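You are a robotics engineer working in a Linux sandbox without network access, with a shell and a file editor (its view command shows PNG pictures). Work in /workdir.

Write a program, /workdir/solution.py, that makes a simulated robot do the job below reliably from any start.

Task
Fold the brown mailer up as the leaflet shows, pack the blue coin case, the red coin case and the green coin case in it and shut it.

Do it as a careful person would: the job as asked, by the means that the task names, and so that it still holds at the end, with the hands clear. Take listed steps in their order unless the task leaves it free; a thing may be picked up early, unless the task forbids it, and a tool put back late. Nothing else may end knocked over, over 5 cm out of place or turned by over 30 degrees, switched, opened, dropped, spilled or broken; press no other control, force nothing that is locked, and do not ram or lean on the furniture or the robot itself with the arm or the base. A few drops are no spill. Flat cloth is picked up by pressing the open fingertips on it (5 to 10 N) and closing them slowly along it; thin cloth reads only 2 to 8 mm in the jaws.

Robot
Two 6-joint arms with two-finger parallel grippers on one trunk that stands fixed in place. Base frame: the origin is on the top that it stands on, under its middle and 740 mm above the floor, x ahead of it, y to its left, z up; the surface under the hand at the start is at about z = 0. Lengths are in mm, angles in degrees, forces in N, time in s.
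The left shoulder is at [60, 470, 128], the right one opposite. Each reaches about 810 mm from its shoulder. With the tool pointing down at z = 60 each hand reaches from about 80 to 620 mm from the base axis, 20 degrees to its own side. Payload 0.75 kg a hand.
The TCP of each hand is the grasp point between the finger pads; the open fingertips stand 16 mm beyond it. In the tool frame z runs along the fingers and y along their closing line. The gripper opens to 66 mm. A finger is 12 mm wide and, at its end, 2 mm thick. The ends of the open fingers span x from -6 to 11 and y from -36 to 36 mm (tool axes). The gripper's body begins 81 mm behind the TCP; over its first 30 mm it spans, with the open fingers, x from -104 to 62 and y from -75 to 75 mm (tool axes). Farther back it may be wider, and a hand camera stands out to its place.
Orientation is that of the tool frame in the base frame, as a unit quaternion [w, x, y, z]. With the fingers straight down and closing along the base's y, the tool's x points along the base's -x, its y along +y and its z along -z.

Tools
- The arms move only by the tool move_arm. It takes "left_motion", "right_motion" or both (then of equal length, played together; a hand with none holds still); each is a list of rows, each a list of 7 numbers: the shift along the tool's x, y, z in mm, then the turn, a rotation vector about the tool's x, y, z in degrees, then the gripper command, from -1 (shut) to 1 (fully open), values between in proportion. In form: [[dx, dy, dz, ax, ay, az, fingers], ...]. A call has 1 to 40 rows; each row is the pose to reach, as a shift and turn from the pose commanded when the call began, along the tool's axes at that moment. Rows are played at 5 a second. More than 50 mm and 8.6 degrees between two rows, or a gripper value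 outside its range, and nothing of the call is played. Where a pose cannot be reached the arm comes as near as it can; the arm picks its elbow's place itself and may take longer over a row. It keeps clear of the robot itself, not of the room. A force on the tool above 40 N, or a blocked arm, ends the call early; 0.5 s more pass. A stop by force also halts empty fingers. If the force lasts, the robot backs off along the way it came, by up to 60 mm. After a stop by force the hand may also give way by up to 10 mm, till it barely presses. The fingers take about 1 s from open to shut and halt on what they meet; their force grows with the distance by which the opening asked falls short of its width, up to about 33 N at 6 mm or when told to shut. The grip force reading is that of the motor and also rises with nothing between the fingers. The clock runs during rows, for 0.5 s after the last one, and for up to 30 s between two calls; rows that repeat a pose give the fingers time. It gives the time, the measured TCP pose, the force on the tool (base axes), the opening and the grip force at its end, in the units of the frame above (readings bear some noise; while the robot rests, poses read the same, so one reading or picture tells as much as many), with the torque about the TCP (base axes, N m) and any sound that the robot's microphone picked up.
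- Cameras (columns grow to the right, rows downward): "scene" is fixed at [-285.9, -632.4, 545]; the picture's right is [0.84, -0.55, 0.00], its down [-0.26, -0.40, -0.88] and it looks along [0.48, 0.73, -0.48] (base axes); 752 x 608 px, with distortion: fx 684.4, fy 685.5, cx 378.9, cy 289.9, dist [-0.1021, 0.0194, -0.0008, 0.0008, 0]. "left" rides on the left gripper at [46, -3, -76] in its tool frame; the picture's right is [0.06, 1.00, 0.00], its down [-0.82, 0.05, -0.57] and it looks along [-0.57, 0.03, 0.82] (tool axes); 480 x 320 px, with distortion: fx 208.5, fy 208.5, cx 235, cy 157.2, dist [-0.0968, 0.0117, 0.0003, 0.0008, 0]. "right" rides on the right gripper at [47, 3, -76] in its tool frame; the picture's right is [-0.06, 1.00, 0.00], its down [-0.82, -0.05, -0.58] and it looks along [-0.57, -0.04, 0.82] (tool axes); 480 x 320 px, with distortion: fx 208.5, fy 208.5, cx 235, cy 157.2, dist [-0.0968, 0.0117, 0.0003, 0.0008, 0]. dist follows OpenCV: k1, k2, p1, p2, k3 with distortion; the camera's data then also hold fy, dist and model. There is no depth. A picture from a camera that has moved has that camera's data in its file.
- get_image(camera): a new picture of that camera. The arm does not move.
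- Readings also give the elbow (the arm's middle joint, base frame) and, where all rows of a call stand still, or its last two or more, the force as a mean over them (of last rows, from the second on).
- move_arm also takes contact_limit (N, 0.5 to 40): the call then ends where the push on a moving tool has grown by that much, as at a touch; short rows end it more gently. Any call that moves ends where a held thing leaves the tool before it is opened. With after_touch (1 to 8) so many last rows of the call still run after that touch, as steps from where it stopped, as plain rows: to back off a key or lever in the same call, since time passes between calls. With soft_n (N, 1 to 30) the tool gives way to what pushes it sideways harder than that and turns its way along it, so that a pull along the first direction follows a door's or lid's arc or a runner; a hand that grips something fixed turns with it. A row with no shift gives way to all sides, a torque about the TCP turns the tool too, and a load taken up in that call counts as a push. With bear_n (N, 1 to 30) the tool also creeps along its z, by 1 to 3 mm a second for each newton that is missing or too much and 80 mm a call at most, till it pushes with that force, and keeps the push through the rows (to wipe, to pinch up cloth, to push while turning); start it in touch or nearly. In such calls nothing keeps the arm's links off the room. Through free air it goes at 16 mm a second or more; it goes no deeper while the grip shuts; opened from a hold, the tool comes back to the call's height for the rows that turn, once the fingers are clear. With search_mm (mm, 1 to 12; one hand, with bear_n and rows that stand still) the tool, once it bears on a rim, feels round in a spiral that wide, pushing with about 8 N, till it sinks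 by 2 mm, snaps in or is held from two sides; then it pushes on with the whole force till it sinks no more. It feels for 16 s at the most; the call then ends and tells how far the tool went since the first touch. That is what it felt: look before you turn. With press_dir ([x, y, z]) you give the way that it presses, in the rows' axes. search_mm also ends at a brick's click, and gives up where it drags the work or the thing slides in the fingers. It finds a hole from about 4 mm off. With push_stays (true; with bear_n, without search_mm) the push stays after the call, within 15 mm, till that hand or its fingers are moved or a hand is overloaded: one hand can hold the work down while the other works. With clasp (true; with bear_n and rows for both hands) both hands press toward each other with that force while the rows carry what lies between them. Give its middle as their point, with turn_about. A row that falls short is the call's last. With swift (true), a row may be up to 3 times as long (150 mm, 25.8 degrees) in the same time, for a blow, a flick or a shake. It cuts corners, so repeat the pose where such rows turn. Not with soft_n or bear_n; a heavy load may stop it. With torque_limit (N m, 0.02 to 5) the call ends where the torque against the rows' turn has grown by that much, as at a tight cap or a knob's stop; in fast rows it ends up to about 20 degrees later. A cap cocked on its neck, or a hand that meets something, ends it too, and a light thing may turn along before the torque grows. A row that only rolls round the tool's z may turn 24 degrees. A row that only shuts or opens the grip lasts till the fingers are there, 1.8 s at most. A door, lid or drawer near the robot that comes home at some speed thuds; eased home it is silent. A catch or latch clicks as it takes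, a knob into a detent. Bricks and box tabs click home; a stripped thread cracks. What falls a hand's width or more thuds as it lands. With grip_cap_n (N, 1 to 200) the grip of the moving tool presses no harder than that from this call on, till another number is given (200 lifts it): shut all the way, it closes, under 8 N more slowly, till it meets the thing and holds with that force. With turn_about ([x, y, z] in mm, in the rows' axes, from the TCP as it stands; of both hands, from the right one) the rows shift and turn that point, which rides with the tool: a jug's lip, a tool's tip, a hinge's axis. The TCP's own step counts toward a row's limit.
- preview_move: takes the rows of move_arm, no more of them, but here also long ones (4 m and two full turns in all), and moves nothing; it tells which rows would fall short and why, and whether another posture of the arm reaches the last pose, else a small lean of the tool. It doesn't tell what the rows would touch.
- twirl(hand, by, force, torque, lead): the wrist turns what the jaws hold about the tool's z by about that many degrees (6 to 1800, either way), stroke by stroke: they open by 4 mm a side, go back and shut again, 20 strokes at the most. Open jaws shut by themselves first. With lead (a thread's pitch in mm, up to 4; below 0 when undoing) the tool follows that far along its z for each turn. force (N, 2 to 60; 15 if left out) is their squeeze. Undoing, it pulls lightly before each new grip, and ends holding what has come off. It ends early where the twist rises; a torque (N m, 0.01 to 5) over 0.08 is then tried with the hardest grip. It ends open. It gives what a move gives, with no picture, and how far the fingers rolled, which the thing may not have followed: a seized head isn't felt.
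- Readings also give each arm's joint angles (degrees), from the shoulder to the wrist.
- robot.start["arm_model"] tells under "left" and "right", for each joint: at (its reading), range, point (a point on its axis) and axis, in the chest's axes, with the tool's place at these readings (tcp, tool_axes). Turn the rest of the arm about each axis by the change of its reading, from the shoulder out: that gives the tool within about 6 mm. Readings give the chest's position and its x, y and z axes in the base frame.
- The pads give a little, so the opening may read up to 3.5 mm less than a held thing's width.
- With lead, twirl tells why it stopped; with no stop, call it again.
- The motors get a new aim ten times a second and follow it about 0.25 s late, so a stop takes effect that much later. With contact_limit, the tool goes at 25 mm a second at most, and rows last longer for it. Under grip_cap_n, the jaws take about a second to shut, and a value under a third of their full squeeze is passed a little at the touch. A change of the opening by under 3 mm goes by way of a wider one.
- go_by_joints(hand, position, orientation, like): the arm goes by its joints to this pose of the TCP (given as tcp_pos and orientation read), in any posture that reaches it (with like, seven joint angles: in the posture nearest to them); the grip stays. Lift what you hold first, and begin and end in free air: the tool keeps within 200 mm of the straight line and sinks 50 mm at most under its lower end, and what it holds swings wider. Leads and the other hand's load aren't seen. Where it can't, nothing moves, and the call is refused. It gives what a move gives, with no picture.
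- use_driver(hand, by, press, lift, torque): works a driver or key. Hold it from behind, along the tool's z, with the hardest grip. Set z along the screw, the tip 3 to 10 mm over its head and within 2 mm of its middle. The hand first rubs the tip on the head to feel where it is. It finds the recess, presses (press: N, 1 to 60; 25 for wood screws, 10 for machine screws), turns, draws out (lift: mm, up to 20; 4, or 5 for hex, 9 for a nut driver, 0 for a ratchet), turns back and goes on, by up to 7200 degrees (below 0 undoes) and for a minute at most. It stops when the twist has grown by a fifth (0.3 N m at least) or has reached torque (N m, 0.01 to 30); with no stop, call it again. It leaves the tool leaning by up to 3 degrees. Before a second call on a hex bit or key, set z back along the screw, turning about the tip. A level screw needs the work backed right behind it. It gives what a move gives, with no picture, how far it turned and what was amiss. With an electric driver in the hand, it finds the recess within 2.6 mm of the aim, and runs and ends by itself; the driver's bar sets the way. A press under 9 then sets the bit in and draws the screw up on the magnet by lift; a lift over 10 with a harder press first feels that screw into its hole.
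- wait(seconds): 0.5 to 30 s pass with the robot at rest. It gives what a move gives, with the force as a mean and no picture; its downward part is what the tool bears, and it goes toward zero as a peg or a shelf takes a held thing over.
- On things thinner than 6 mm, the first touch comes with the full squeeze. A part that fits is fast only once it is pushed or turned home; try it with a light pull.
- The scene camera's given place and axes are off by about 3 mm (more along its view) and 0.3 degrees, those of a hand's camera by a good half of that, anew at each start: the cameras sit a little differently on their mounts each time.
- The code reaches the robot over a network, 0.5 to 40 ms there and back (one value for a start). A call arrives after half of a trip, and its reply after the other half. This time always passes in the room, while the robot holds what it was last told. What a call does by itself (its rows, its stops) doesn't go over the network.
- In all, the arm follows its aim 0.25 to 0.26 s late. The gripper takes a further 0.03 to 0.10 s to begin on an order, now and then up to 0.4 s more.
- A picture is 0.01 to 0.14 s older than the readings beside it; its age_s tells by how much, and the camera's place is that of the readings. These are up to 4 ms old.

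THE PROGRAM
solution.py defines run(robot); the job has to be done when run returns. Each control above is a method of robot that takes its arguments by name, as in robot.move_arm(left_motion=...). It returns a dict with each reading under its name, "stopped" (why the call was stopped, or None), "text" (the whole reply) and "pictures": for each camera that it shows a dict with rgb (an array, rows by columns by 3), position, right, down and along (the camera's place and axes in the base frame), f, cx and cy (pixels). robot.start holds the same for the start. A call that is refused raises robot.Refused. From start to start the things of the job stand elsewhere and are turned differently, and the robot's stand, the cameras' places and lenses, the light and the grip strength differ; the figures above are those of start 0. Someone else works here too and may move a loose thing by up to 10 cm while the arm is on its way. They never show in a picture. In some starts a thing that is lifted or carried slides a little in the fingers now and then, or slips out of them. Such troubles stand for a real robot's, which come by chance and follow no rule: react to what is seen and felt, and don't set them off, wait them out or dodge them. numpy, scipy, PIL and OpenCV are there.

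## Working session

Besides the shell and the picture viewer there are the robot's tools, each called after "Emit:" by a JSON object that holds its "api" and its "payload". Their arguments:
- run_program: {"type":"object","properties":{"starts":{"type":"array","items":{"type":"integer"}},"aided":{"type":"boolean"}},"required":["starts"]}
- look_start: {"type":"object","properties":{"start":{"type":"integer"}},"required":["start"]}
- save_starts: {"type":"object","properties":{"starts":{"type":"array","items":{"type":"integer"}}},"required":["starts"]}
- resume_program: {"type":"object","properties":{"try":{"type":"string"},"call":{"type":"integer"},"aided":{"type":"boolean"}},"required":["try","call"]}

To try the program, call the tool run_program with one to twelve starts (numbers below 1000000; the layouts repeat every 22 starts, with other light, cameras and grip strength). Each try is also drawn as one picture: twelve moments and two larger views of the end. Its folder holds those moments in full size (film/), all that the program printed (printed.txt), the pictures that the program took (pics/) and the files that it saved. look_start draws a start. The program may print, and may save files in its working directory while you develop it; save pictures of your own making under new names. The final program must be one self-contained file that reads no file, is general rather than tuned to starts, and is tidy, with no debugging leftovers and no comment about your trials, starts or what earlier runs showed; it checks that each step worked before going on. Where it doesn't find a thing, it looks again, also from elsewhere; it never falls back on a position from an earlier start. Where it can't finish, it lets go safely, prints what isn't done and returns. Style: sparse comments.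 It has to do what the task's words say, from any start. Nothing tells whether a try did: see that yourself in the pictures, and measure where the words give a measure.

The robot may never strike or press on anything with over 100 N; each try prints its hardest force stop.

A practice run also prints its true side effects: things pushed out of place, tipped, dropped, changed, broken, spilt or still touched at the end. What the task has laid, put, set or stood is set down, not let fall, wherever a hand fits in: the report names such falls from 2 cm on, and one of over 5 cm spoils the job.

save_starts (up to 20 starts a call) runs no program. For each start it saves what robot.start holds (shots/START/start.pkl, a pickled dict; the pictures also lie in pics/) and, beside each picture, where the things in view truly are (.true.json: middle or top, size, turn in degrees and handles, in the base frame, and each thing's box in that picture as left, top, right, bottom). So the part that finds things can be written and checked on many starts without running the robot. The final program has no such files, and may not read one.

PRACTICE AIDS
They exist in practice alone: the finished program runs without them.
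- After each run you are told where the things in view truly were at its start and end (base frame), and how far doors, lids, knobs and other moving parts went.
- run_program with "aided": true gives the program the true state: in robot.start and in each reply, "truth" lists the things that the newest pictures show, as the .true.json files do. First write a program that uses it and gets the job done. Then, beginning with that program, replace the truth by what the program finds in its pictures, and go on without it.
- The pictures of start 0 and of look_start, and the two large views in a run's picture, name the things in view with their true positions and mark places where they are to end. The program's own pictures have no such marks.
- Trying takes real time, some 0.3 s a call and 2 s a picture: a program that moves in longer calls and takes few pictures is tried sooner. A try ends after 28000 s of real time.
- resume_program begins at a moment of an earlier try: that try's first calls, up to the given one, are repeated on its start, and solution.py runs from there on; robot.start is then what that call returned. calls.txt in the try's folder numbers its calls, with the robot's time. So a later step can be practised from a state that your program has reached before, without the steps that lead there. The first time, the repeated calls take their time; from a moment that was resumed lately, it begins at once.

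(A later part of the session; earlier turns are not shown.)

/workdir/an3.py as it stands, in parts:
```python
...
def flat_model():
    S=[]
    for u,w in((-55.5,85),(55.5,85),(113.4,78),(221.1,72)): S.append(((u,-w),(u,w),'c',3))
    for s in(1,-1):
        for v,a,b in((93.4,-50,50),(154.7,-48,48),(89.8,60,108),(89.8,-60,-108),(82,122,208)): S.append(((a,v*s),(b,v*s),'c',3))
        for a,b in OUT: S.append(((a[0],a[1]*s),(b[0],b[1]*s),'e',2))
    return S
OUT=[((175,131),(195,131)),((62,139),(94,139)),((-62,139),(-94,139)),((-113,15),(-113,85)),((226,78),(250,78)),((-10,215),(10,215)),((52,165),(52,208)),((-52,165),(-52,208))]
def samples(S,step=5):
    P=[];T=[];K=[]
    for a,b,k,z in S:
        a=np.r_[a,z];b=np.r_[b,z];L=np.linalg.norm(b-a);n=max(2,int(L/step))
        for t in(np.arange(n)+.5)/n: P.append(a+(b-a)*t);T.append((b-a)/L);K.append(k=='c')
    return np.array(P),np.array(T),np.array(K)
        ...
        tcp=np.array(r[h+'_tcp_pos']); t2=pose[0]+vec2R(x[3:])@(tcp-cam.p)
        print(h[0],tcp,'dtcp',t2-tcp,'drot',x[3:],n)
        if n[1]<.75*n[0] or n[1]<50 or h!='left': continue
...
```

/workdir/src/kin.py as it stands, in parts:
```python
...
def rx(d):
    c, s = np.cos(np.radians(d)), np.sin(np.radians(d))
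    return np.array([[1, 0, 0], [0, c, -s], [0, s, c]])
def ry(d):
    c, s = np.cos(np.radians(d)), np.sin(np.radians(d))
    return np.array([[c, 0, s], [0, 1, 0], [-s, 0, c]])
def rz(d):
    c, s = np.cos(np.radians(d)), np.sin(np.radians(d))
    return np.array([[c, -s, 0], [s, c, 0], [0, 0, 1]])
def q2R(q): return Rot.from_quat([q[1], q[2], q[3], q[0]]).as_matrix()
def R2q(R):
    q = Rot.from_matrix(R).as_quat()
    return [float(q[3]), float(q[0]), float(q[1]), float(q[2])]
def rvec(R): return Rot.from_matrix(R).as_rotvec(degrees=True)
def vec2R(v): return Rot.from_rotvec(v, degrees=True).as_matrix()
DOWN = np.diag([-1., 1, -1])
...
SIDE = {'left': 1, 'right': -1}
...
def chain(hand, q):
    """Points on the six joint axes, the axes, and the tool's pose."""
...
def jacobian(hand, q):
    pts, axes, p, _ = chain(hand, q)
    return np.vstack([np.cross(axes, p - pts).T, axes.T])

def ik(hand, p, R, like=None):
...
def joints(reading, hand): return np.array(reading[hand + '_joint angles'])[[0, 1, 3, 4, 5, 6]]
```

View /workdir/v/a.png

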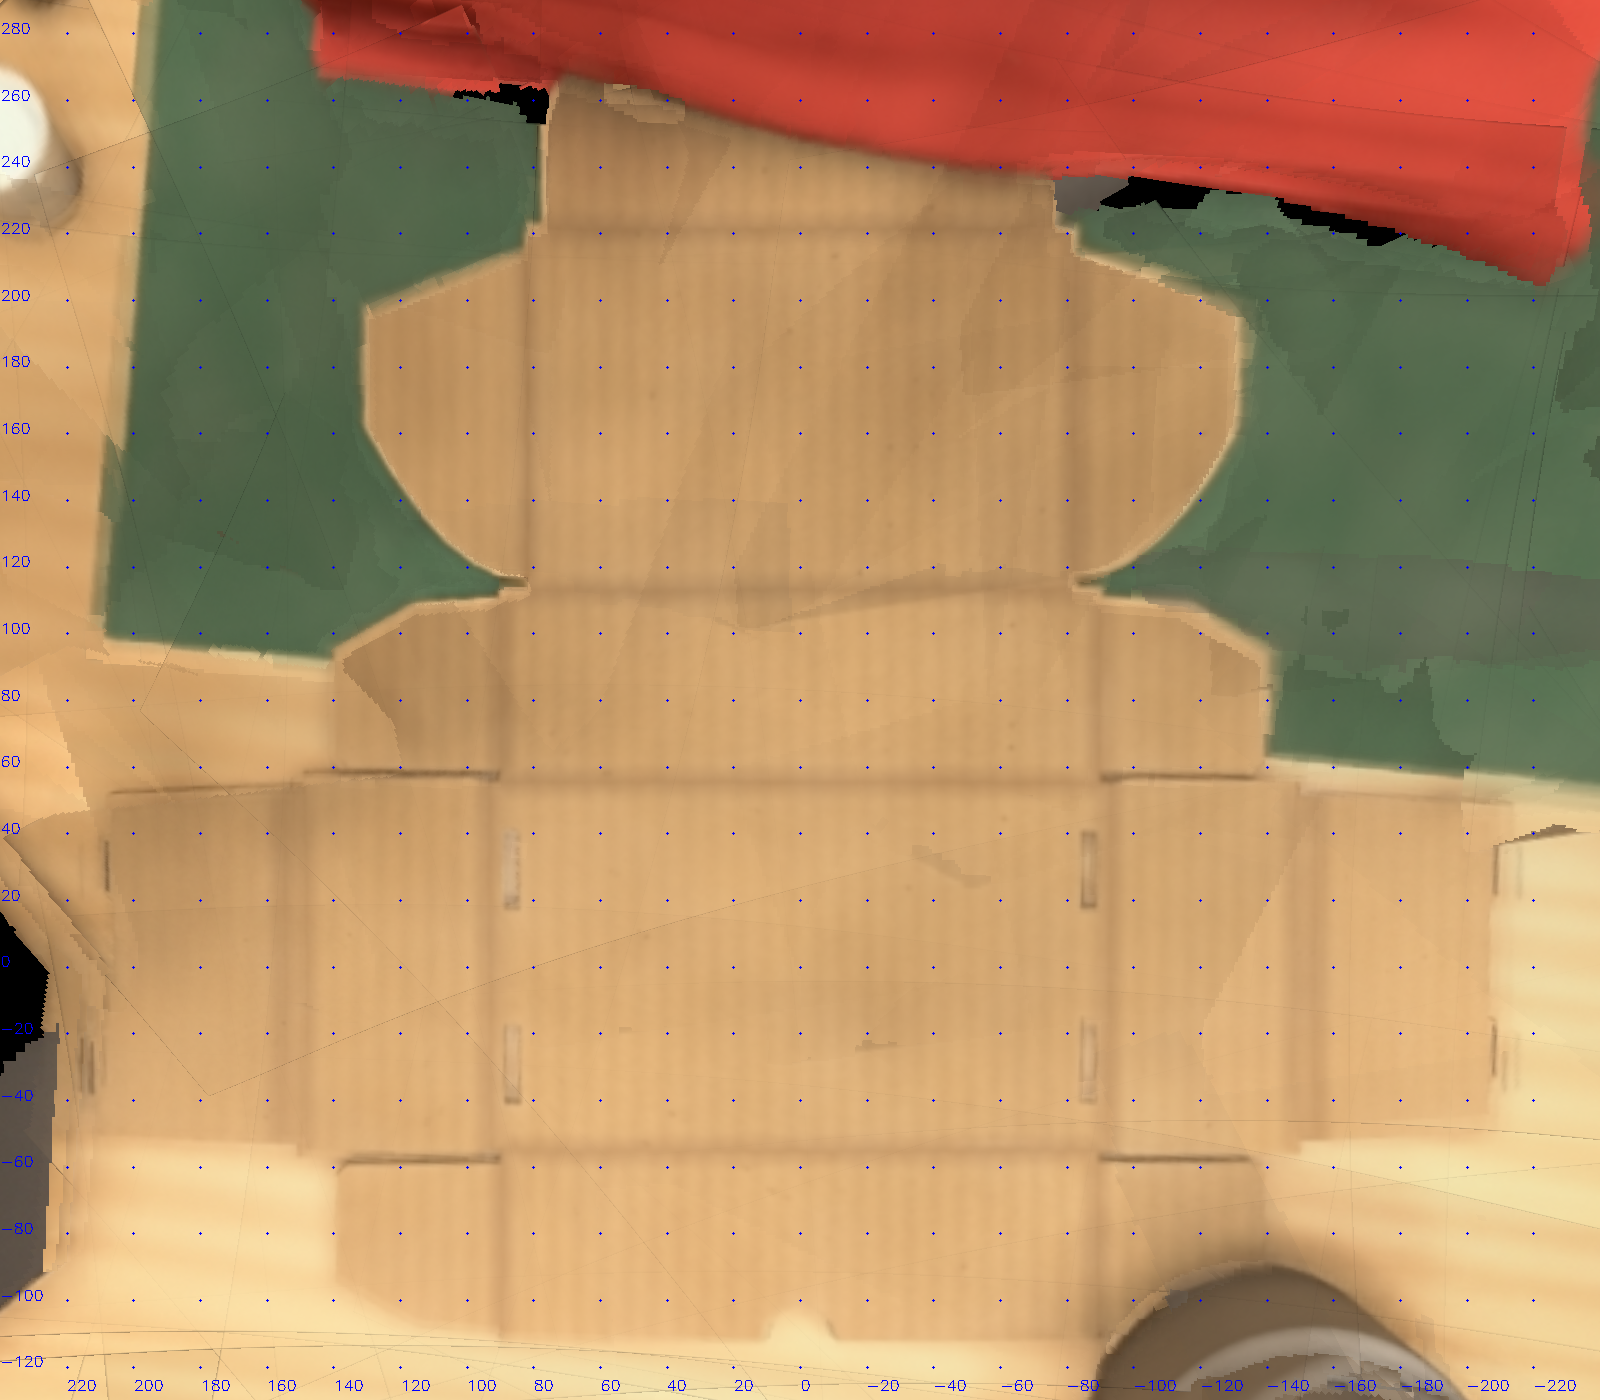

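```bash
cd /workdir; python3 - <<'EOF'
s=open('an3.py').read()
import re
s=s[:s.index('OUT=[')]+"""OUT=[((165,131.3),(195,131.3)),((200,125),(214,88)),((160,130),(146,120)),((144,118.5),(130,108.5)),((128,106),(120,96)),((62,140.5),(92,140.5)),((95,138.5),(108.5,118)),((109.5,114),(111,93)),((-62,140),(-92,140)),((-96,137),(-107.5,116)),((-112,15),(-112,85)),((226,76.5),(250,76.5)),((-12,208),(12,208)),((52.3,165),(50.6,205)),((-52.3,165),(-50.6,205))]
"""+s[s.index('def samples'):]
s=s.replace("(93.4,-50,50)","(93.4,-13,13)")
s=s.replace("print(h[0],tcp,'dtcp',t2-tcp,'drot',x[3:],n)","print(h[0],tcp,int(r[h+'_finger_gap']),'dtcp',t2-tcp,'drot',x[3:],'tool',q2R(r[h+'_orientation']).T@x[3:],int(n[0]),int(n[1]),joints(r,h).round(0))")
open('an3.py','w').write(s)
EOF
time python3 an3.py; python3 -c "
from PIL import Image
im=Image.open('v/mosaic.png'); im.crop((1250,650,1600,1250)).resize((700,1200),Image.BICUBIC).save('v/a.png')"
```

```text
l [149.2 152.  216.6] 66 dtcp [ 0.39  3.37 -3.28] drot [-0.3  -0.64 -0.65] tool [ 0.01 -0.65  0.71] 341 318 [62.  1. 94. 21. 97. 62.]
l [122.4  82.7 108.8] 66 dtcp [ 0.37 -0.11 -2.02] drot [ 1.68 -0.27 -0.43] tool [-1.7  -0.27 -0.31] 204 193 [69. 16. 96. 23. 79. 63.]
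l [119.8 216.7 107.4] 66 dtcp [-0.3   0.51 -3.6 ] drot [-1.28 -0.16 -0.24] tool [ 1.06 -0.16  0.77] 190 158 [ 60.  -5. 124.  22.  76.  52.]
l [244.9  91.2 105.9] 66 dtcp [-4.99  2.07 -3.13] drot [ 0.23 -1.03 -0.7 ] tool [-0.51 -1.04  0.52] 164 123 [55. 25. 82. 20. 89. 51.]
l [250.9 238.4 100.5] 66 dtcp [-0.81 -1.49 -2.53] drot [-1.29 -0.07 -0.31] tool [ 1.02 -0.08  0.85] 146 125 [ 40.   8. 110.  16.  84.  36.]
l [327.9 175.5 105.3] 66 dtcp [ 0.22  0.65 -1.27] drot [ 0.05  1.26 -0.62] tool [-0.32  1.25  0.55] 117 105 [40. 24. 84. 16. 92. 38.]
l [201.2   3.3 103.9] 66 dtcp [-3.41  3.26 -8.26] drot [ 1.43 -1.27 -1.52] tool [-1.93 -1.29  0.75] 94 84 [64. 36. 63. 22. 92. 63.]
l [118.3 290.  105.5] 66 dtcp [-3.    0.25 -5.49] drot [-1.85 -1.17  0.28] tool [ 1.8  -1.16  0.53] 149 121 [ 52. -17. 136.  20.  78.  45.]
l [190.6 242.3  81.5] 66 dtcp [-2.05  3.33 -6.68] drot [-0.4  -0.81 -0.38] tool [ 0.59 -0.48  0.61] 149 125 [ 50. -17. 139.  18.  48.  62.]
l [234.4 153.3 132.9] 0 dtcp [-1.25  1.08 -3.02] drot [0.44 0.37 0.49] tool [ 0.52  0.41 -0.37] 115 113 [ 66.  11.  96.  -8.  86. -29.]
l [166.4 213.2  94. ] 65 dtcp [ 2.08 -5.03  0.33] drot [ 1.06  0.29 -0.9 ] tool [-0.69  1.16  0.43] 196 185 [ 53.  -6. 126.  23.  67.  -1.]
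l [148.4 128.5 159.8] 0 dtcp [-0.97  7.08 -2.28] drot [-2.03  0.21 -0.07] tool [ 0.74 -1.68  0.89] 165 153 [ 70.  22.  80.  11. 112.   5.]
l [252.1 199.5 132.9] 65 dtcp [-3.59 -2.68 -2.41] drot [-0.15  0.36 -0.39] tool [0.12 0.15 0.52] 249 211 [ 50.  22.  86.   8. 110. -20.]
l [195.8 100.3 130.9] 0 dtcp [ 2.89 10.44 -3.79] drot [-1.97  1.44 -0.04] tool [1.65 1.46 1.04] 158 137 [56. 19. 90. 28. 90. 52.]
l [127.5 170.1 113.1] 65 dtcp [-0.25  1.27 -4.09] drot [0.24 0.55 0.36] tool [ 0.67  0.2  -0.04] 226 189 [ 79.  14.  99.  -3.  97. -12.]
l [200.6 128.6 173.2] 0 dtcp [-1.26  2.14 -3.73] drot [-0.4   0.48 -1.07] tool [0.1  0.29 1.2 ] 170 154 [ 59.  15.  84.  16. 101.  24.]
l [141.3 216.7 148.3] 65 dtcp [ 1.95 -2.24 -2.15] drot [-0.02 -0.12 -1.  ] tool [-0.43  0.18  0.9 ] 304 285 [ 50. -14. 127.  32.  75.  37.]
l [147.8  97.6 176.1] 0 dtcp [-3.1  -7.5  -9.54] drot [ 3.34  0.23 -1.08] tool [-3.45 -0.59  0.34] 130 121 [71. 10. 88. 11. 89. 83.]
l [159.3  80.7 150.4] 65 dtcp [-1.07  1.71 -5.66] drot [ 0.96 -0.15 -0.02] tool [-0.97 -0.05 -0.03] 188 162 [75. 13. 88.  1. 84. 69.]
l [149.9 186.4 165.8] 0 dtcp [-1.2  -3.8  -7.84] drot [ 0.93 -0.04 -2.31] tool [-1.27  0.31  2.12] 104 95 [ 65. -22. 126.  14.  58.  82.]
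l [243.9 154.  137.7] 65 dtcp [-1.56  0.4  -3.55] drot [0.25 0.56 0.31] tool [0.67 0.17 0.04] 269 234 [ 67.  22.  83. -14. 104. -30.]
l [235.9 230.1 146.6] 0 dtcp [-0.93 -0.19 -1.14] drot [ 0.    0.18 -0.26] tool [0.16 0.06 0.26] 147 141 [ 55.  -8. 115.  -2.  74. -13.]
l [238.7  94.1 169.9] 66 dtcp [ 0.28 -3.12 -3.82] drot [ 1.93  0.12 -0.62] tool [-0.3   2.    0.19] 148 146 [ 60.  17.  79.  10.  92. -19.]
l [218.1 108.8 117.2] 0 dtcp [-0.19 -1.01 -0.29] drot [-0.07  0.35  0.13] tool [ 0.34 -0.16 -0.04] 119 117 [ 63.  20.  85.   7.  91. -38.]
r [134.3  42.4 115.7] 65 dtcp [ 4.4  -1.94 -6.51] drot [-1.78  0.07 -2.2 ] tool [1.28 1.55 1.99] 204 198 [80. 18. 92.  6. 44. -1.]
r [178.4  72.9 146.9] 0 dtcp [ 0.87 -0.04 -6.56] drot [-2.31 -0.43 -0.6 ] tool [2.17 1.02 0.32] 135 132 [75. 22. 80. 10. 50. 29.]
r [194.2   2.6 172.1] 65 dtcp [ 2.41  3.98 -5.93] drot [-2.26 -0.56 -2.14] tool [2.44 0.25 1.99] 224 215 [72. 18. 77.  5. 72. 40.]
r [133.4   8.4 151.8] 0 dtcp [ 2.11  5.33 -5.42] drot [-2.83 -0.55 -1.79] tool [ 3.04 -0.48  1.42] 129 117 [79. 10. 95.  7. 50. 61.]
r [171.8  22.7 153. ] 65 dtcp [ 0.16  1.07 -6.42] drot [-1.85 -0.11 -2.78] tool [1.63 1.36 2.57] 248 245 [75. 17. 84.  6. 59.  2.]
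r [233.3  55.7 117.5] 0 dtcp [ 0.88 -0.71 -5.28] drot [-2.08 -0.26 -1.12] tool [1.93 1.   0.97] 149 139 [69. 28. 73.  8. 60. 22.]
r [134.5   2.9  94.1] 65 dtcp [ 4.97  2.76 -6.05] drot [-2.06 -0.61 -2.27] tool [2.34 0.28 2.05] 257 222 [80. 18. 94.  4. 54. 40.]
r [197.9  84.1 163.1] 0 dtcp [ 0.24 -1.01 -7.94] drot [-1.98  0.31 -2.16] tool [0.74 2.   2.03] 186 185 [ 73.  25.  72.  10.  56. -21.]
r [202.1  78.1 155.2] 66 dtcp [ 2.14 -0.98 -9.85] drot [-1.38 -1.37 -1.27] tool [ 1.65 -1.48  0.69] 201 186 [73. 29. 65.  7. 66. 62.]
r [186.1   2.3  74.8] 0 dtcp [ 1.98  6.13 -5.77] drot [-4.06 -0.04 -1.12] tool [0.15 4.07 1.09] 68 58 [ 72.  19.  97.  10.  46. -27.]
r [159.4  59.1 136. ] 65 dtcp [ 2.88 -2.03 -7.38] drot [-1.67 -0.16 -2.76] tool [-0.01  1.83  2.66] 221 213 [ 78.  29.  67.   3.  72. -38.]
r [177.2  14.9 158.5] 0 dtcp [-1.22  2.22 -8.67] drot [-1.62 -1.4  -2.06] tool [1.81 1.56 1.78] 137 114 [ 75.  21.  74.   3.  74. -14.]
r [146.7  22.2  87.8] 66 dtcp [ 2.45  1.3  -5.67] drot [-2.33 -0.04 -1.19] tool [2.02 1.28 1.06] 233 214 [ 77.  16. 101.  11.  36.  23.]
r [253.9  48.  153.7] 0 dtcp [ 0.22  0.32 -6.99] drot [-1.94 -0.04 -1.48] tool [1.89 0.69 1.37] 179 168 [66. 26. 70. 10. 64. 26.]
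r [177.2  80.1  80.6] 66 dtcp [ 2.19 -0.09 -6.33] drot [-2.06  0.85 -1.47] tool [0.05 2.05 1.71] 186 179 [ 75.  26.  88.  14.  36. -25.]
r [171.3  45.7  97.5] 0 dtcp [-0.93  0.22 -7.86] drot [-0.69 -1.54 -1.71] tool [ 2.04 -0.38  1.21] 89 86 [76. 26. 80.  6. 58. 13.]
real	0m21.678s
user	0m19.773s
sys	0m2.398s
```

```bash
cd /workdir; cat > src/e2.py <<'EOF'
import pickle
def run(robot):
    s=robot.start; log=[]
    cmd={}
    def strip(r): return {k:v for k,v in r.items() if k not in('text','pictures','truth')}
    def gj(h,p,R):
        r=robot.go_by_joints(hand=h,position=[float(x) for x in p],orientation=R2q(R))
        cmd[h]=(np.array(p,float),R); log.append(('gj',h,cmd[h],strip(r))); return r
    def go(h,p,R,g=1):
        p0,R0=cmd[h]
        d=R0.T@(np.array(p,float)-p0); rv=rvec(R0.T@R)
        n=int(max(np.linalg.norm(d)/20,np.linalg.norm(rv)/5))+3
        f=lambda k:(1-np.cos(np.pi*k/n))/2
        rows=[[*(d*f(k)),*(rv*f(k)),g] for k in range(1,n+1)]
        r=robot.move_arm(**{h+'_motion':[[float(x) for x in row] for row in rows]})
        cmd[h]=(np.array(p,float),R); log.append(('go',h,cmd[h],strip(r)))
        if 'reach' in r['text'] or r['stopped']:
            log.pop(); print('SHORT',h,p,r['stopped']); gj(h,np.array(r[h+'_tcp_pos']),q2R(r[h+'_orientation']))
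        return r
    rng=np.random.default_rng(1)
    gj('right',[250,-350,250],DOWN);gj('left',[250,350,250],DOWN)
    for h in('left','right'):
        sg=SIDE[h]
        for k in range(45):
            while 1:
                p=np.array([rng.uniform(150,300),sg*rng.uniform(-120,260),rng.uniform(110,200)])
                R=rx(-sg*rng.uniform(-10,50))@ry(rng.uniform(-30,30))@rz(-sg*rng.uniform(0,100))@DOWN
                q=ik(h,p,R)
                if q is not None and q[2]>40 and 25<q[4]<115: break
            go(h,p,R)
        go(h,[250,sg*350,250],DOWN)
    pickle.dump(log,open('log.pkl','wb'))
EOF
cat src/kin.py src/e2.py > solution.py
```

```text
(no output)
```

Emit:
{"api": "run_program", "payload": {"starts": [7,3]}}

```text
start 7: the program ran to its end; ended at 307 s after 94 calls; force stops 0; side effects: none; picture: runs/005_start7/film.png
truly, at the start (base frame, mm): brown mailer middle [127.0, 150.0, 2.0], turned -85.0 degrees; blue coin case middle [214.0, -195.0, 12.0], turned 118.0 degrees; brown mailer inside top [131.0, 151.0, 3.0], turned -85.0 degrees; red coin case middle [137.0, -232.0, 12.0], turned 110.0 degrees; green coin case middle [60.0, -268.0, 12.0], turned 121.0 degrees; brown mailer right lid wing middle [305.0, 63.0, 2.0], turned to -0.0 degrees (shut 90.0, open 0.0); brown mailer right back ear middle [221.0, 44.0, 2.0], turned to -0.0 degrees (shut 90.0, open 0.0); brown tray middle [460.0, -230.0, 15.0], turned -90.0 degrees; brown mailer right wall top middle [142.0, -4.0, 2.0], turned to -0.0 degrees (shut 90.0, open 0.0); brown mailer right outer wall middle [139.0, 28.0, 2.0], turned to 0.0 degrees (shut 90.0, open 0.0); brown mailer right inner wall middle [145.0, -35.0, 2.0], turned to -0.0 degrees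 (shut 90.0, open 0.0); brown mailer lid middle [294.0, 166.0, 2.0], turned to 0.4 degrees (shut 90.0, open 0.0); brown mailer back wall middle [212.0, 158.0, 2.0], turned to 0.2 degrees (shut 90.0, open 0.0); red cloth middle [432.0, 130.0, 10.0], its own corners [[385.0, 322.0, 1.0], [374.0, -63.0, 1.0], [503.0, -63.0, 1.0], [478.0, 325.0, 2.0]], 41% lying open; brown mailer tuck flap middle [373.0, 173.0, 3.0], turned to 0.1 degrees (shut 90.0, open 0.0); grey goods tray middle [137.0, -232.0, 6.0], turned 115.0 degrees
truly, at the end (base frame, mm): brown mailer middle [127.0, 150.0, 2.0], turned -85.0 degrees; blue coin case middle [214.0, -195.0, 12.0], turned 118.0 degrees; brown mailer inside top [131.0, 151.0, 3.0], turned -85.0 degrees; red coin case middle [137.0, -232.0, 12.0], turned 110.0 degrees; green coin case middle [60.0, -268.0, 12.0], turned 121.0 degrees; yellow plug middle [248.0, -456.0, 6.0], turned 0.0 degrees; brown mailer left lid wing middle [285.0, 269.0, 2.0], turned to -0.0 degrees (shut 90.0, open 0.0); yellow plug middle [202.0, -456.0, 6.0], turned 0.0 degrees; brown mailer left back ear middle [200.0, 272.0, 2.0], turned to -0.0 degrees (shut 90.0, open 0.0); white push cap middle [350.0, 412.0, 7.0], turned 90.0 degrees; full nickel tube middle [415.0, 412.0, 42.0], turned 90.0 degrees; brown mailer left inner wall middle [110.0, 336.0, 2.0], turned to 0.0 degrees (shut 90.0, open 0.0); brown mailer left wall top middle [113.0, 305.0, 2.0], turned to 0.0 degrees (shut 90.0, open 0.0); white push cap middle [350.0, 475.0, 7.0], turned 90.0 degrees; brown mailer left outer wall middle [116.0, 272.0, 2.0], turned to 0.0 degrees (shut 90.0, open 0.0); grey goods tray middle [137.0, -232.0, 6.0], turned 115.0 degrees
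truly, parts that move: brown mailer right lid wing turns from 90 (shut) to 0 (open) degrees: -0 at the start, -0 to -0 on the way, -0 at the end; brown mailer right back ear turns from 90 (shut) to 0 (open) degrees: -0 at the start, -0 to -0 on the way, -0 at the end; brown mailer right wall top turns from 90 (shut) to 0 (open) degrees: -0 at the start, -0 to -0 on the way, -0 at the end; brown mailer right outer wall turns from 90 (shut) to 0 (open) degrees: 0 at the start, 0 to 0 on the way, 0 at the end; brown mailer right inner wall turns from 90 (shut) to 0 (open) degrees: -0 at the start, -0 to -0 on the way, -0 at the end; brown mailer lid turns from 90 (shut) to 0 (open) degrees: 0.4 at the start, 0.4 to 0.4 on the way, 0.4 at the end; brown mailer back wall turns from 90 (shut) to 0 (open) degrees: 0.2 at the start, 0.2 to 0.2 on the way, 0.2 at the end; brown mailer tuck flap turns from 90 (shut) to 0 (open) degrees: 0.1 at the start, 0.1 to 0.1 on the way, 0.1 at the end

start 3: the program ran to its end; ended at 306 s after 94 calls; force stops 0; side effects: none; picture: runs/005_start3/film.png
truly, at the start (base frame, mm): brown mailer middle [122.0, 155.0, 2.0], turned -79.0 degrees; blue coin case middle [20.0, -146.0, 12.0], turned -98.0 degrees; brown mailer inside top [126.0, 156.0, 3.0], turned -79.0 degrees; red coin case middle [104.0, -162.0, 12.0], turned -106.0 degrees; green coin case middle [187.0, -178.0, 12.0], turned -95.0 degrees; brown mailer right lid wing middle [308.0, 87.0, 2.0], turned to -0.0 degrees (shut 90.0, open 0.0); red cloth middle [430.0, 131.0, 10.0], its own corners [[372.0, 320.0, 1.0], [375.0, -61.0, 1.0], [502.0, -63.0, 1.0], [478.0, 325.0, 2.0]], 42% lying open; brown mailer lid middle [287.0, 188.0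, 2.0], turned to 0.6 degrees (shut 90.0, open 0.0); brown mailer tuck flap middle [364.0, 204.0, 3.0], turned to 0.2 degrees (shut 90.0, open 0.0); brown mailer right back ear middle [227.0, 59.0, 2.0], turned to 0.0 degrees (shut 90.0, open 0.0); brown mailer back wall middle [205.0, 172.0, 2.0], turned to -0.0 degrees (shut 90.0, open 0.0); brown mailer left lid wing middle [267.0, 289.0, 2.0], turned to -0.0 degrees (shut 90.0, open 0.0); brown tray middle [460.0, -230.0, 15.0], turned -90.0 degrees; brown mailer right outer wall middle [147.0, 35.0, 2.0], turned to 0.2 degrees (shut 90.0, open 0.0); brown mailer right wall top middle [153.0, 3.0, 2.0], turned to -0.0 degrees (shut 90.0, open 0.0); brown mailer right inner wall middle [160.0, -28.0, 2.0], turned to -0.0 degrees (shut 90.0, open 0.0)
truly, at the end (base frame, mm): brown mailer middle [122.0, 155.0, 2.0], turned -79.0 degrees; blue coin case middle [20.0, -146.0, 12.0], turned -98.0 degrees; brown mailer inside top [126.0, 156.0, 3.0], turned -79.0 degrees; red coin case middle [104.0, -162.0, 12.0], turned -106.0 degrees; green coin case middle [187.0, -178.0, 12.0], turned -95.0 degrees; brown mailer left lid wing middle [267.0, 289.0, 2.0], turned to -0.0 degrees (shut 90.0, open 0.0); yellow plug middle [248.0, -456.0, 6.0], turned 0.0 degrees; white push cap middle [350.0, 413.0, 7.0], turned 90.0 degrees; yellow plug middle [202.0, -456.0, 6.0], turned 0.0 degrees; brown mailer left back ear middle [181.0, 283.0, 2.0], turned to 0.0 degrees (shut 90.0, open 0.0); full nickel tube middle [415.0, 413.0, 42.0], turned 90.0 degrees; white push cap middle [350.0, 475.0, 7.0], turned 90.0 degrees; full nickel tube middle [415.0, 475.0, 42.0], turned 90.0 degrees; brown mailer lid middle [287.0, 188.0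, 2.0], turned to 0.6 degrees (shut 90.0, open 0.0); brown mailer left wall top middle [92.0, 307.0, 2.0], turned to -0.0 degrees (shut 90.0, open 0.0); brown mailer left inner wall middle [85.0, 338.0, 2.0], turned to -0.0 degrees (shut 90.0, open 0.0)
truly, parts that move: brown mailer right lid wing turns from 90 (shut) to 0 (open) degrees: -0 at the start, -0 to -0 on the way, -0 at the end; brown mailer lid turns from 90 (shut) to 0 (open) degrees: 0.6 at the start, 0.6 to 0.6 on the way, 0.6 at the end; brown mailer tuck flap turns from 90 (shut) to 0 (open) degrees: 0.2 at the start, 0.2 to 0.2 on the way, 0.2 at the end; brown mailer right back ear turns from 90 (shut) to 0 (open) degrees: 0 at the start, 0 to 0 on the way, 0 at the end; brown mailer back wall turns from 90 (shut) to 0 (open) degrees: -0 at the start, -0 to -0 on the way, -0 at the end; brown mailer left lid wing turns from 90 (shut) to 0 (open) degrees: -0 at the start, -0 to -0 on the way, -0 at the end; brown mailer right outer wall turns from 90 (shut) to 0 (open) degrees: 0.2 at the start, 0.2 to 0.2 on the way, 0.2 at the end; brown mailer right wall top turns from 90 (shut) to 0 (open) degrees: -0 at the start, -0 to -0 on the way, -0 at the end
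```

```bash
cd /workdir; cat > an4.py <<'EOF'
import pickle,sys
exec(open('src/kin.py').read())
np.set_printoptions(precision=3,suppress=True,linewidth=170)
def levers(h,q):
    pts,ax,p,R=chain(h,q)
    up=np.array([0,0,1.])
    v=[pts[2]-pts[1],pts[3]-pts[2],p-pts[3],R[:,0]*100]
    G=np.zeros((6,4))
    for j,first in enumerate((0,0,1,2,2,2)):
        for k in range(first,4): G[j,k]=ax[j]@np.cross(v[k],-up)/300
    return G
for run in('005_start7','005_start3'):
  log=pickle.load(open(f'runs/{run}/log.pkl','rb'))
  for hand in('left','right'):
    D=[];prev=None
    for kind,h,c,r in log:
        if h!=hand: continue
        q=joints(r,h); qc=ik(h,c[0],c[1],q); qm=ik(h,np.array(r[h+'_tcp_pos']),q2R(r[h+'_orientation']),q)
        if kind=='go' and prev is not None:
            qb=ik(h,c[0]+.15*(prev[0]-c[0]),c[1]@vec2R(.15*rvec(c[1].T@prev[1])),q)
            if qb is not None: D.append((qm,qc-qm,qc-qb,levers(h,qm),np.r_[r[h+'_ft_force'],r[h+'_wrist_torque']],jacobian(h,qm)))
        prev=c
    q,dq,mv,G,F,J=map(np.array,zip(*D))
    for j in range(6):
        m=abs(mv[:,j])>.6; s=np.sign(mv[m,j])
        cols=[k for k in range(4) if abs(G[:,j,k]).max()>1e-6]
        A=np.c_[G[m][:,j,cols],s,np.ones(m.sum())]
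        x=np.linalg.lstsq(A,dq[m,j],rcond=None)[0]
        g=abs(A[:,:len(cols)]@x[:len(cols)])
        A2=np.c_[A,s*g]
        x2=np.linalg.lstsq(A2,dq[m,j],rcond=None)[0]
        print(run,hand[0],j,m.sum(),x,np.std(A@x-dq[m,j]).round(2),'|',x2,np.std(A2@x2-dq[m,j]).round(2))
    pickle.dump(D,open(f'v/D_{run}_{hand}.pkl','wb'))
EOF
python3 an4.py
```

```text
005_start7 l 0 35 [0.188 0.003] 0.11 | [0.188 0.003 0.   ] 0.11
005_start7 l 1 43 [-1.399  3.65   0.074  0.494  1.051 -3.948] 0.3 | [-1.355  3.419  0.046  0.532  1.267 -3.745 -0.076] 0.3
005_start7 l 2 42 [-1.713 -0.819  0.728  0.544  1.533] 0.33 | [-1.224 -0.873  1.127 -0.635  1.208  0.611] 0.32
005_start7 l 3 44 [-1.167 -0.626  0.142 -0.041] 0.23 | [-1.037 -0.569  0.069 -0.054  0.395] 0.23
005_start7 l 4 45 [0.098 0.023 0.16  0.046] 0.22 | [-0.129  0.1    0.26   0.077 -9.433] 0.21
005_start7 l 5 42 [1.296 0.212 0.047] 0.3 | [1.304 0.13  0.051 0.701] 0.29
005_start7 r 0 39 [ 0.182 -0.026] 0.12 | [ 0.182 -0.026  0.   ] 0.12
005_start7 r 1 40 [-1.371  1.017 -0.734 -1.394  1.06  -1.795] 0.31 | [-1.308  0.318 -1.06  -1.293  1.352 -1.149 -0.356] 0.29
005_start7 r 2 43 [-1.855  0.318 -0.328  0.501  1.174] 0.2 | [-2.211  0.4   -0.548 -1.09   1.488  0.967] 0.18
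005_start7 r 3 42 [-0.748 -0.404  0.191  0.013] 0.17 | [-0.768 -0.413  0.2    0.015 -0.072] 0.17
005_start7 r 4 42 [-0.508 -0.071  0.23   0.01 ] 0.2 | [-0.6   -0.02   0.289  0.008 -0.703] 0.2
005_start7 r 5 42 [1.218 0.179 0.072] 0.25 | [1.207 0.164 0.073 0.12 ] 0.25
005_start3 l 0 35 [0.177 0.046] 0.14 | [0.177 0.046 0.   ] 0.14
005_start3 l 1 43 [-1.375  2.751 -0.212  0.812  1.012 -2.979] 0.29 | [-1.2    1.591 -0.382  0.941  1.686 -1.958 -0.36 ] 0.27
005_start3 l 2 42 [-0.175 -0.437  0.973  0.421  0.112] 0.22 | [-0.359 -0.38   0.777  0.638  0.221 -0.444] 0.22
005_start3 l 3 44 [-1.146  0.081  0.123 -0.052] 0.24 | [-1.34   0.156  0.176 -0.042 -0.391] 0.24
005_start3 l 4 45 [-0.319 -0.223  0.167  0.015] 0.19 | [-0.358 -0.247  0.178  0.016 -0.302] 0.19
005_start3 l 5 42 [1.275 0.213 0.077] 0.29 | [ 1.266  0.324  0.07  -0.963] 0.28
005_start3 r 0 39 [ 0.174 -0.007] 0.12 | [ 0.174 -0.007  0.   ] 0.12
005_start3 r 1 40 [-1.308  1.515 -0.28  -1.463  0.924 -2.366] 0.25 | [-1.244  1.117 -0.452 -1.414  1.23  -2.015 -0.223] 0.24
005_start3 r 2 43 [-1.522 -0.14  -0.549  0.49   0.916] 0.18 | [-1.613 -0.147 -0.565  0.22   1.002  0.202] 0.18
005_start3 r 3 42 [-0.788  0.166  0.139  0.088] 0.29 | [-0.56   0.182  0.089  0.089  0.533] 0.29
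005_start3 r 4 42 [ 0.063  0.165  0.338 -0.023] 0.18 | [0.129 0.472 0.265 0.009 2.946] 0.18
005_start3 r 5 42 [ 0.457  0.257 -0.032] 0.35 | [ 0.49   0.302 -0.033 -0.987] 0.35
```

```bash
cd /workdir; cat > an5.py <<'EOF'
import pickle,sys
exec(open('src/kin.py').read())
np.set_printoptions(precision=2,suppress=True,linewidth=170)
for run in('005_start7','005_start3'):
  for hand in('left','right'):
    D=pickle.load(open(f'v/D_{run}_{hand}.pkl','rb'))
    q,dq,mv,G,F,J=map(np.array,zip(*D))
    J=J.copy();J[:,:3]/=1000
    tau=np.einsum('nij,ni->nj',J,F)
    tp=np.einsum('nij,ni->nj',J[:,:3],F[:,:3]);tr=np.einsum('nij,ni->nj',J[:,3:],F[:,3:])
    if run=='005_start7' and hand=='right':
        for k in range(25): print(q[k].round(0),np.sign(mv[k]).astype(int),dq[k],tp[k,:5],tr[k])
    for j in range(6):
        m=abs(mv[:,j])>.6;s=np.sign(mv[m,j])
        print(run,hand[0],j,*[f'{(t[m,j]*s).mean():.2f}+-{(t[m,j]*s).std():.2f}' for t in(tau,tp,tr)])
EOF
python3 an5.py
```

```text
005_start7 l 0 -0.23+-0.56 -0.24+-0.59 0.02+-0.05
005_start7 l 1 0.41+-0.66 0.45+-0.74 -0.04+-0.14
005_start7 l 2 -2.70+-0.73 -2.76+-0.78 0.06+-0.14
005_start7 l 3 -0.00+-0.30 0.05+-0.28 -0.06+-0.03
005_start7 l 4 0.64+-1.66 0.79+-1.65 -0.15+-0.06
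005_start7 l 5 -0.01+-0.04 -0.00+-0.00 -0.01+-0.04
[ 72.  18.  86. -13.  35.  24.] [ 1  1 -1 -1 -1 -1] [ 0.14 -0.13 -0.99 -0.1  -0.22  0.13] [0.09 0.67 2.84 0.17 1.6 ] [-0.02  0.16  0.16 -0.02  0.16 -0.03]
[75. 18. 85.  5. 58. 19.] [ 1  1 -1  1  1 -1] [ 0.14 -1.13 -0.77  0.44 -0.08 -0.19] [0.35 1.7  3.   0.02 1.53] [-0.01 -0.14 -0.14 -0.02 -0.14 -0.01]
[ 51. -22. 143.  52.  35. -18.] [-1 -1  1  1  1 -1] [-0.26 -1.18  0.02  0.67  0.34 -0.49] [-0.32  0.21 -2.08  0.39 -0.97] [-0.11 -0.08 -0.08 -0.06 -0.18 -0.03]
[ 70.  -1. 113.  13.  43.  58.] [ 1  1 -1 -1  1  1] [ 0.14 -0.09 -0.8   0.03  0.35  0.21] [-0.24  0.85  2.73 -0.29  1.34] [-0.06 -0.15 -0.15  0.03 -0.15  0.04]
[ 57.  43.  45.  43.  78. -22.] [-1  1 -1  1  1 -1] [-0.11 -0.19 -1.23  0.48  0.43 -0.31] [ 2.45  1.7   3.52 -0.39  3.26] [-0.12 -0.12 -0.12 -0.06 -0.17 -0.01]
[ 75.   2. 110.   0.  41.   8.] [ 1 -1  1 -1 -1  1] [ 0.21 -2.34  0.4  -0.3  -0.4   0.54] [-0.55  0.36 -2.63 -0.16 -1.71] [ 0.02 -0.04 -0.04  0.04 -0.04  0.  ]
[ 84.  11.  94. -24.  60.  -0.] [ 1  1 -1 -1  1 -1] [ 0.23 -0.17 -0.8  -0.36  0.06 -0.08] [-0.69  0.17  2.42  0.17  1.63] [ 0.05 -0.17 -0.17  0.05 -0.19  0.04]
[  28.   -5.  127.   55.   67. -105.] [-1  1  1  1  1 -1] [-0.36  0.62 -0.14  0.43  0.48 -0.46] [ 0.16 -1.07 -1.15  0.61  0.14] [-0.1  -0.1  -0.1  -0.05 -0.18 -0.01]
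[ 78.  -2. 115. -15.  40.  81.] [ 1  1 -1 -1  1  1] [-0.09 -0.01 -0.85  0.13 -0.02 -0.17] [-0.38  0.63  2.78  0.11  1.46] [ 0.04 -0.15 -0.15  0.09 -0.17  0.04]
[ 52.  29.  72.  25.  92. -47.] [-1  1 -1 -1  1 -1] [-0.11  0.04 -1.16  0.14  0.53 -0.29] [ 0.61  0.35  2.78 -0.37  2.13] [-0.15 -0.14 -0.14  0.04 -0.19  0.07]
[72. 29. 61. -9. 85. 19.] [ 1  1 -1 -1  1  1] [ 0.21 -0.21 -0.96 -0.25  0.35  0.2 ] [-0.3   0.96  3.33  0.12  2.55] [ 0.03 -0.11 -0.11  0.06 -0.11 -0.01]
[69. 30. 58.  6. 97. 66.] [-1 -1  1  1  1  1] [-0.23 -2.64  0.08  0.19  0.17  0.1 ] [ 0.15 -0.03 -2.46  0.18 -2.28] [-0.03 -0.17 -0.17 -0.06 -0.18  0.02]
[66. 20. 80. 37. 65. 44.] [-1 -1  1  1 -1 -1] [-0.04 -2.66  0.34  0.62 -0.38 -0.3 ] [-0.99 -0.35 -2.88  0.44 -2.09] [ 0.11  0.13  0.13 -0.04  0.17 -0.02]
[ 64.   5. 109.   6.  34.  13.] [-1 -1  1 -1 -1 -1] [ 0.07 -2.1  -0.15 -0.65 -0.06  0.59] [ 0.34  0.2  -2.44  0.14 -1.45] [0.   0.16 0.16 0.04 0.17 0.03]
[ 79.  19.  80. -13.  80.  39.] [ 1  1 -1 -1  1  1] [ 0.13 -0.01 -1.14 -0.23  0.13  0.14] [-0.52  0.71  2.57  0.08  1.64] [ 0.   -0.05 -0.05  0.05 -0.05  0.01]
[ 42.  -4. 114.  33.  76.   8.] [-1 -1  1  1  1 -1] [-0.14 -1.68  0.02  0.49  0.2   0.03] [-0.84  0.37 -2.1   0.25 -1.59] [-0.08 -0.12 -0.12 -0.09 -0.16  0.01]
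[ 71.   8. 104.  15.  48.  49.] [ 1  1 -1 -1 -1  1] [ 0.25 -0.05 -0.93  0.04 -0.1   0.42] [ 0.19  0.26  2.27 -0.15  1.35] [0.02 0.12 0.12 0.03 0.13 0.02]
[ 43.   8. 110.  55.  63. -15.] [-1  1 -1  1  1 -1] [-0.12  0.04 -0.51  0.71 -0.06 -0.61] [ 1.49  0.4   2.43 -0.57  1.39] [-0.07 -0.06 -0.06 -0.05 -0.12 -0.01]
[ 59. -34. 149.  14.  30.  17.] [ 1 -1  1 -1 -1  1] [ 0.24 -1.51  0.26 -0.19 -0.29  0.1 ] [-0.27 -0.68 -2.92  0.09 -1.4 ] [0.02 0.16 0.16 0.04 0.17 0.04]
[ 48.  -2. 117.  10.  75.   5.] [-1  1 -1 -1  1 -1] [-0.23  0.11 -0.94  0.12  0.27 -0.17] [ 0.3   0.44  2.57 -0.09  1.38] [-0.02 -0.12 -0.12  0.04 -0.11 -0.01]
[ 30. -10. 131.  41.  77. -71.] [-1  1  1  1  1 -1] [-0.16 -1.05  0.33  0.62  0.14 -0.55] [-0.7  -0.24 -1.93  0.49 -0.94] [-0.05 -0.14 -0.14 -0.09 -0.18 -0.03]
[ 53.   2.  98.  10.  80. -29.] [ 1  1 -1 -1  1  1] [ 0.07 -0.01 -1.11 -0.22  0.5  -0.07] [ 0.42  0.67  2.86 -0.07  1.61] [-0.03 -0.12 -0.12  0.03 -0.12  0.01]
[ 53.  -4. 104.  -8.  80.   8.] [-1 -1  1 -1  1  1] [-0.1  -1.68 -0.07 -0.15  0.18  0.27] [ 0.15  0.41 -1.92 -0.08 -1.53] [ 0.06 -0.16 -0.16  0.06 -0.17 -0.04]
[ 69.  29.  69. -15.  86.  -9.] [ 1  1 -1 -1  1 -1] [ 0.15 -0.14 -1.05 -0.16  0.3  -0.22] [-0.65  1.3   3.32  0.18  2.12] [ 0.   -0.2  -0.2   0.08 -0.2   0.05]
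[82. 24. 81. -6. 56. -2.] [ 1 -1  1  1 -1  1] [ 0.11 -2.79  0.35  0.19 -0.65  0.07] [ 0.21 -0.29 -3.33 -0.07 -2.33] [ 0.01  0.14  0.14 -0.03  0.14 -0.03]
005_start7 r 0 -0.09+-0.66 -0.11+-0.67 0.03+-0.06
005_start7 r 1 0.25+-0.60 0.30+-0.67 -0.05+-0.13
005_start7 r 2 -2.53+-0.54 -2.60+-0.58 0.07+-0.13
005_start7 r 3 0.06+-0.24 0.11+-0.25 -0.05+-0.03
005_start7 r 4 0.83+-1.41 0.98+-1.40 -0.16+-0.04
005_start7 r 5 0.00+-0.03 0.00+-0.00 0.00+-0.03
005_start3 l 0 -0.07+-0.53 -0.09+-0.56 0.02+-0.08
005_start3 l 1 0.37+-0.63 0.43+-0.73 -0.07+-0.17
005_start3 l 2 -2.47+-0.58 -2.56+-0.65 0.09+-0.15
005_start3 l 3 -0.03+-0.22 0.02+-0.21 -0.05+-0.02
005_start3 l 4 0.61+-1.54 0.81+-1.54 -0.20+-0.04
005_start3 l 5 -0.00+-0.03 0.00+-0.00 -0.00+-0.03
005_start3 r 0 -0.14+-0.65 -0.18+-0.67 0.04+-0.06
005_start3 r 1 0.35+-0.60 0.43+-0.67 -0.08+-0.14
005_start3 r 2 -2.33+-0.60 -2.42+-0.66 0.09+-0.14
005_start3 r 3 0.06+-0.20 0.11+-0.20 -0.05+-0.03
005_start3 r 4 0.68+-1.27 0.87+-1.25 -0.19+-0.03
005_start3 r 5 -0.00+-0.03 0.00+-0.00 -0.00+-0.03
```

```bash
cd /workdir; cat > an6.py <<'EOF'
import pickle,sys
exec(open('src/kin.py').read())
np.set_printoptions(precision=2,suppress=True,linewidth=170)
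D=[]
for run in('005_start7','005_start3'):
  for hand in('left','right'):
    D+=pickle.load(open(f'v/D_{run}_{hand}.pkl','rb'))
q,dq,mv,G,F,J=map(np.array,zip(*D))
for j in range(6):
    m=abs(mv[:,j])>.8; s=np.sign(mv[m,j])
    cols=[k for k in range(4) if abs(G[:,j,k]).max()>1e-6]
    A=np.c_[G[m][:,j,cols],s]
    x=np.linalg.lstsq(A,dq[m,j],rcond=None)[0]
    e=A@x-dq[m,j]
    print(j,cols,x,e.std().round(2), 'by speed',[np.mean((dq[m,j]-A[:,:-1]@x[:-1])[k]*s[k]).round(2) for k in (abs(mv[m,j])<2,(abs(mv[m,j])>2)&(abs(mv[m,j])<4),abs(mv[m,j])>4)])
EOF
python3 an6.py
```

```text
0 [] [0.18] 0.13 by speed [np.float64(0.17), np.float64(0.17), np.float64(0.22)]
1 [0, 1, 2, 3] [-1.01 -0.9   0.09 -0.69  1.01] 0.22 by speed [np.float64(1.04), np.float64(0.98), np.float64(1.02)]
2 [1, 2, 3] [-0.42 -0.16 -0.01  0.51] 0.26 by speed [np.float64(0.52), np.float64(0.5), np.float64(0.51)]
3 [2, 3] [-0.93 -0.27  0.16] 0.25 by speed [np.float64(0.12), np.float64(0.12), np.float64(0.2)]
4 [2, 3] [-0.3  -0.16  0.21] 0.21 by speed [np.float64(0.16), np.float64(0.2), np.float64(0.23)]
5 [3] [0.86 0.21] 0.3 by speed [np.float64(0.15), np.float64(0.15), np.float64(0.24)]
```

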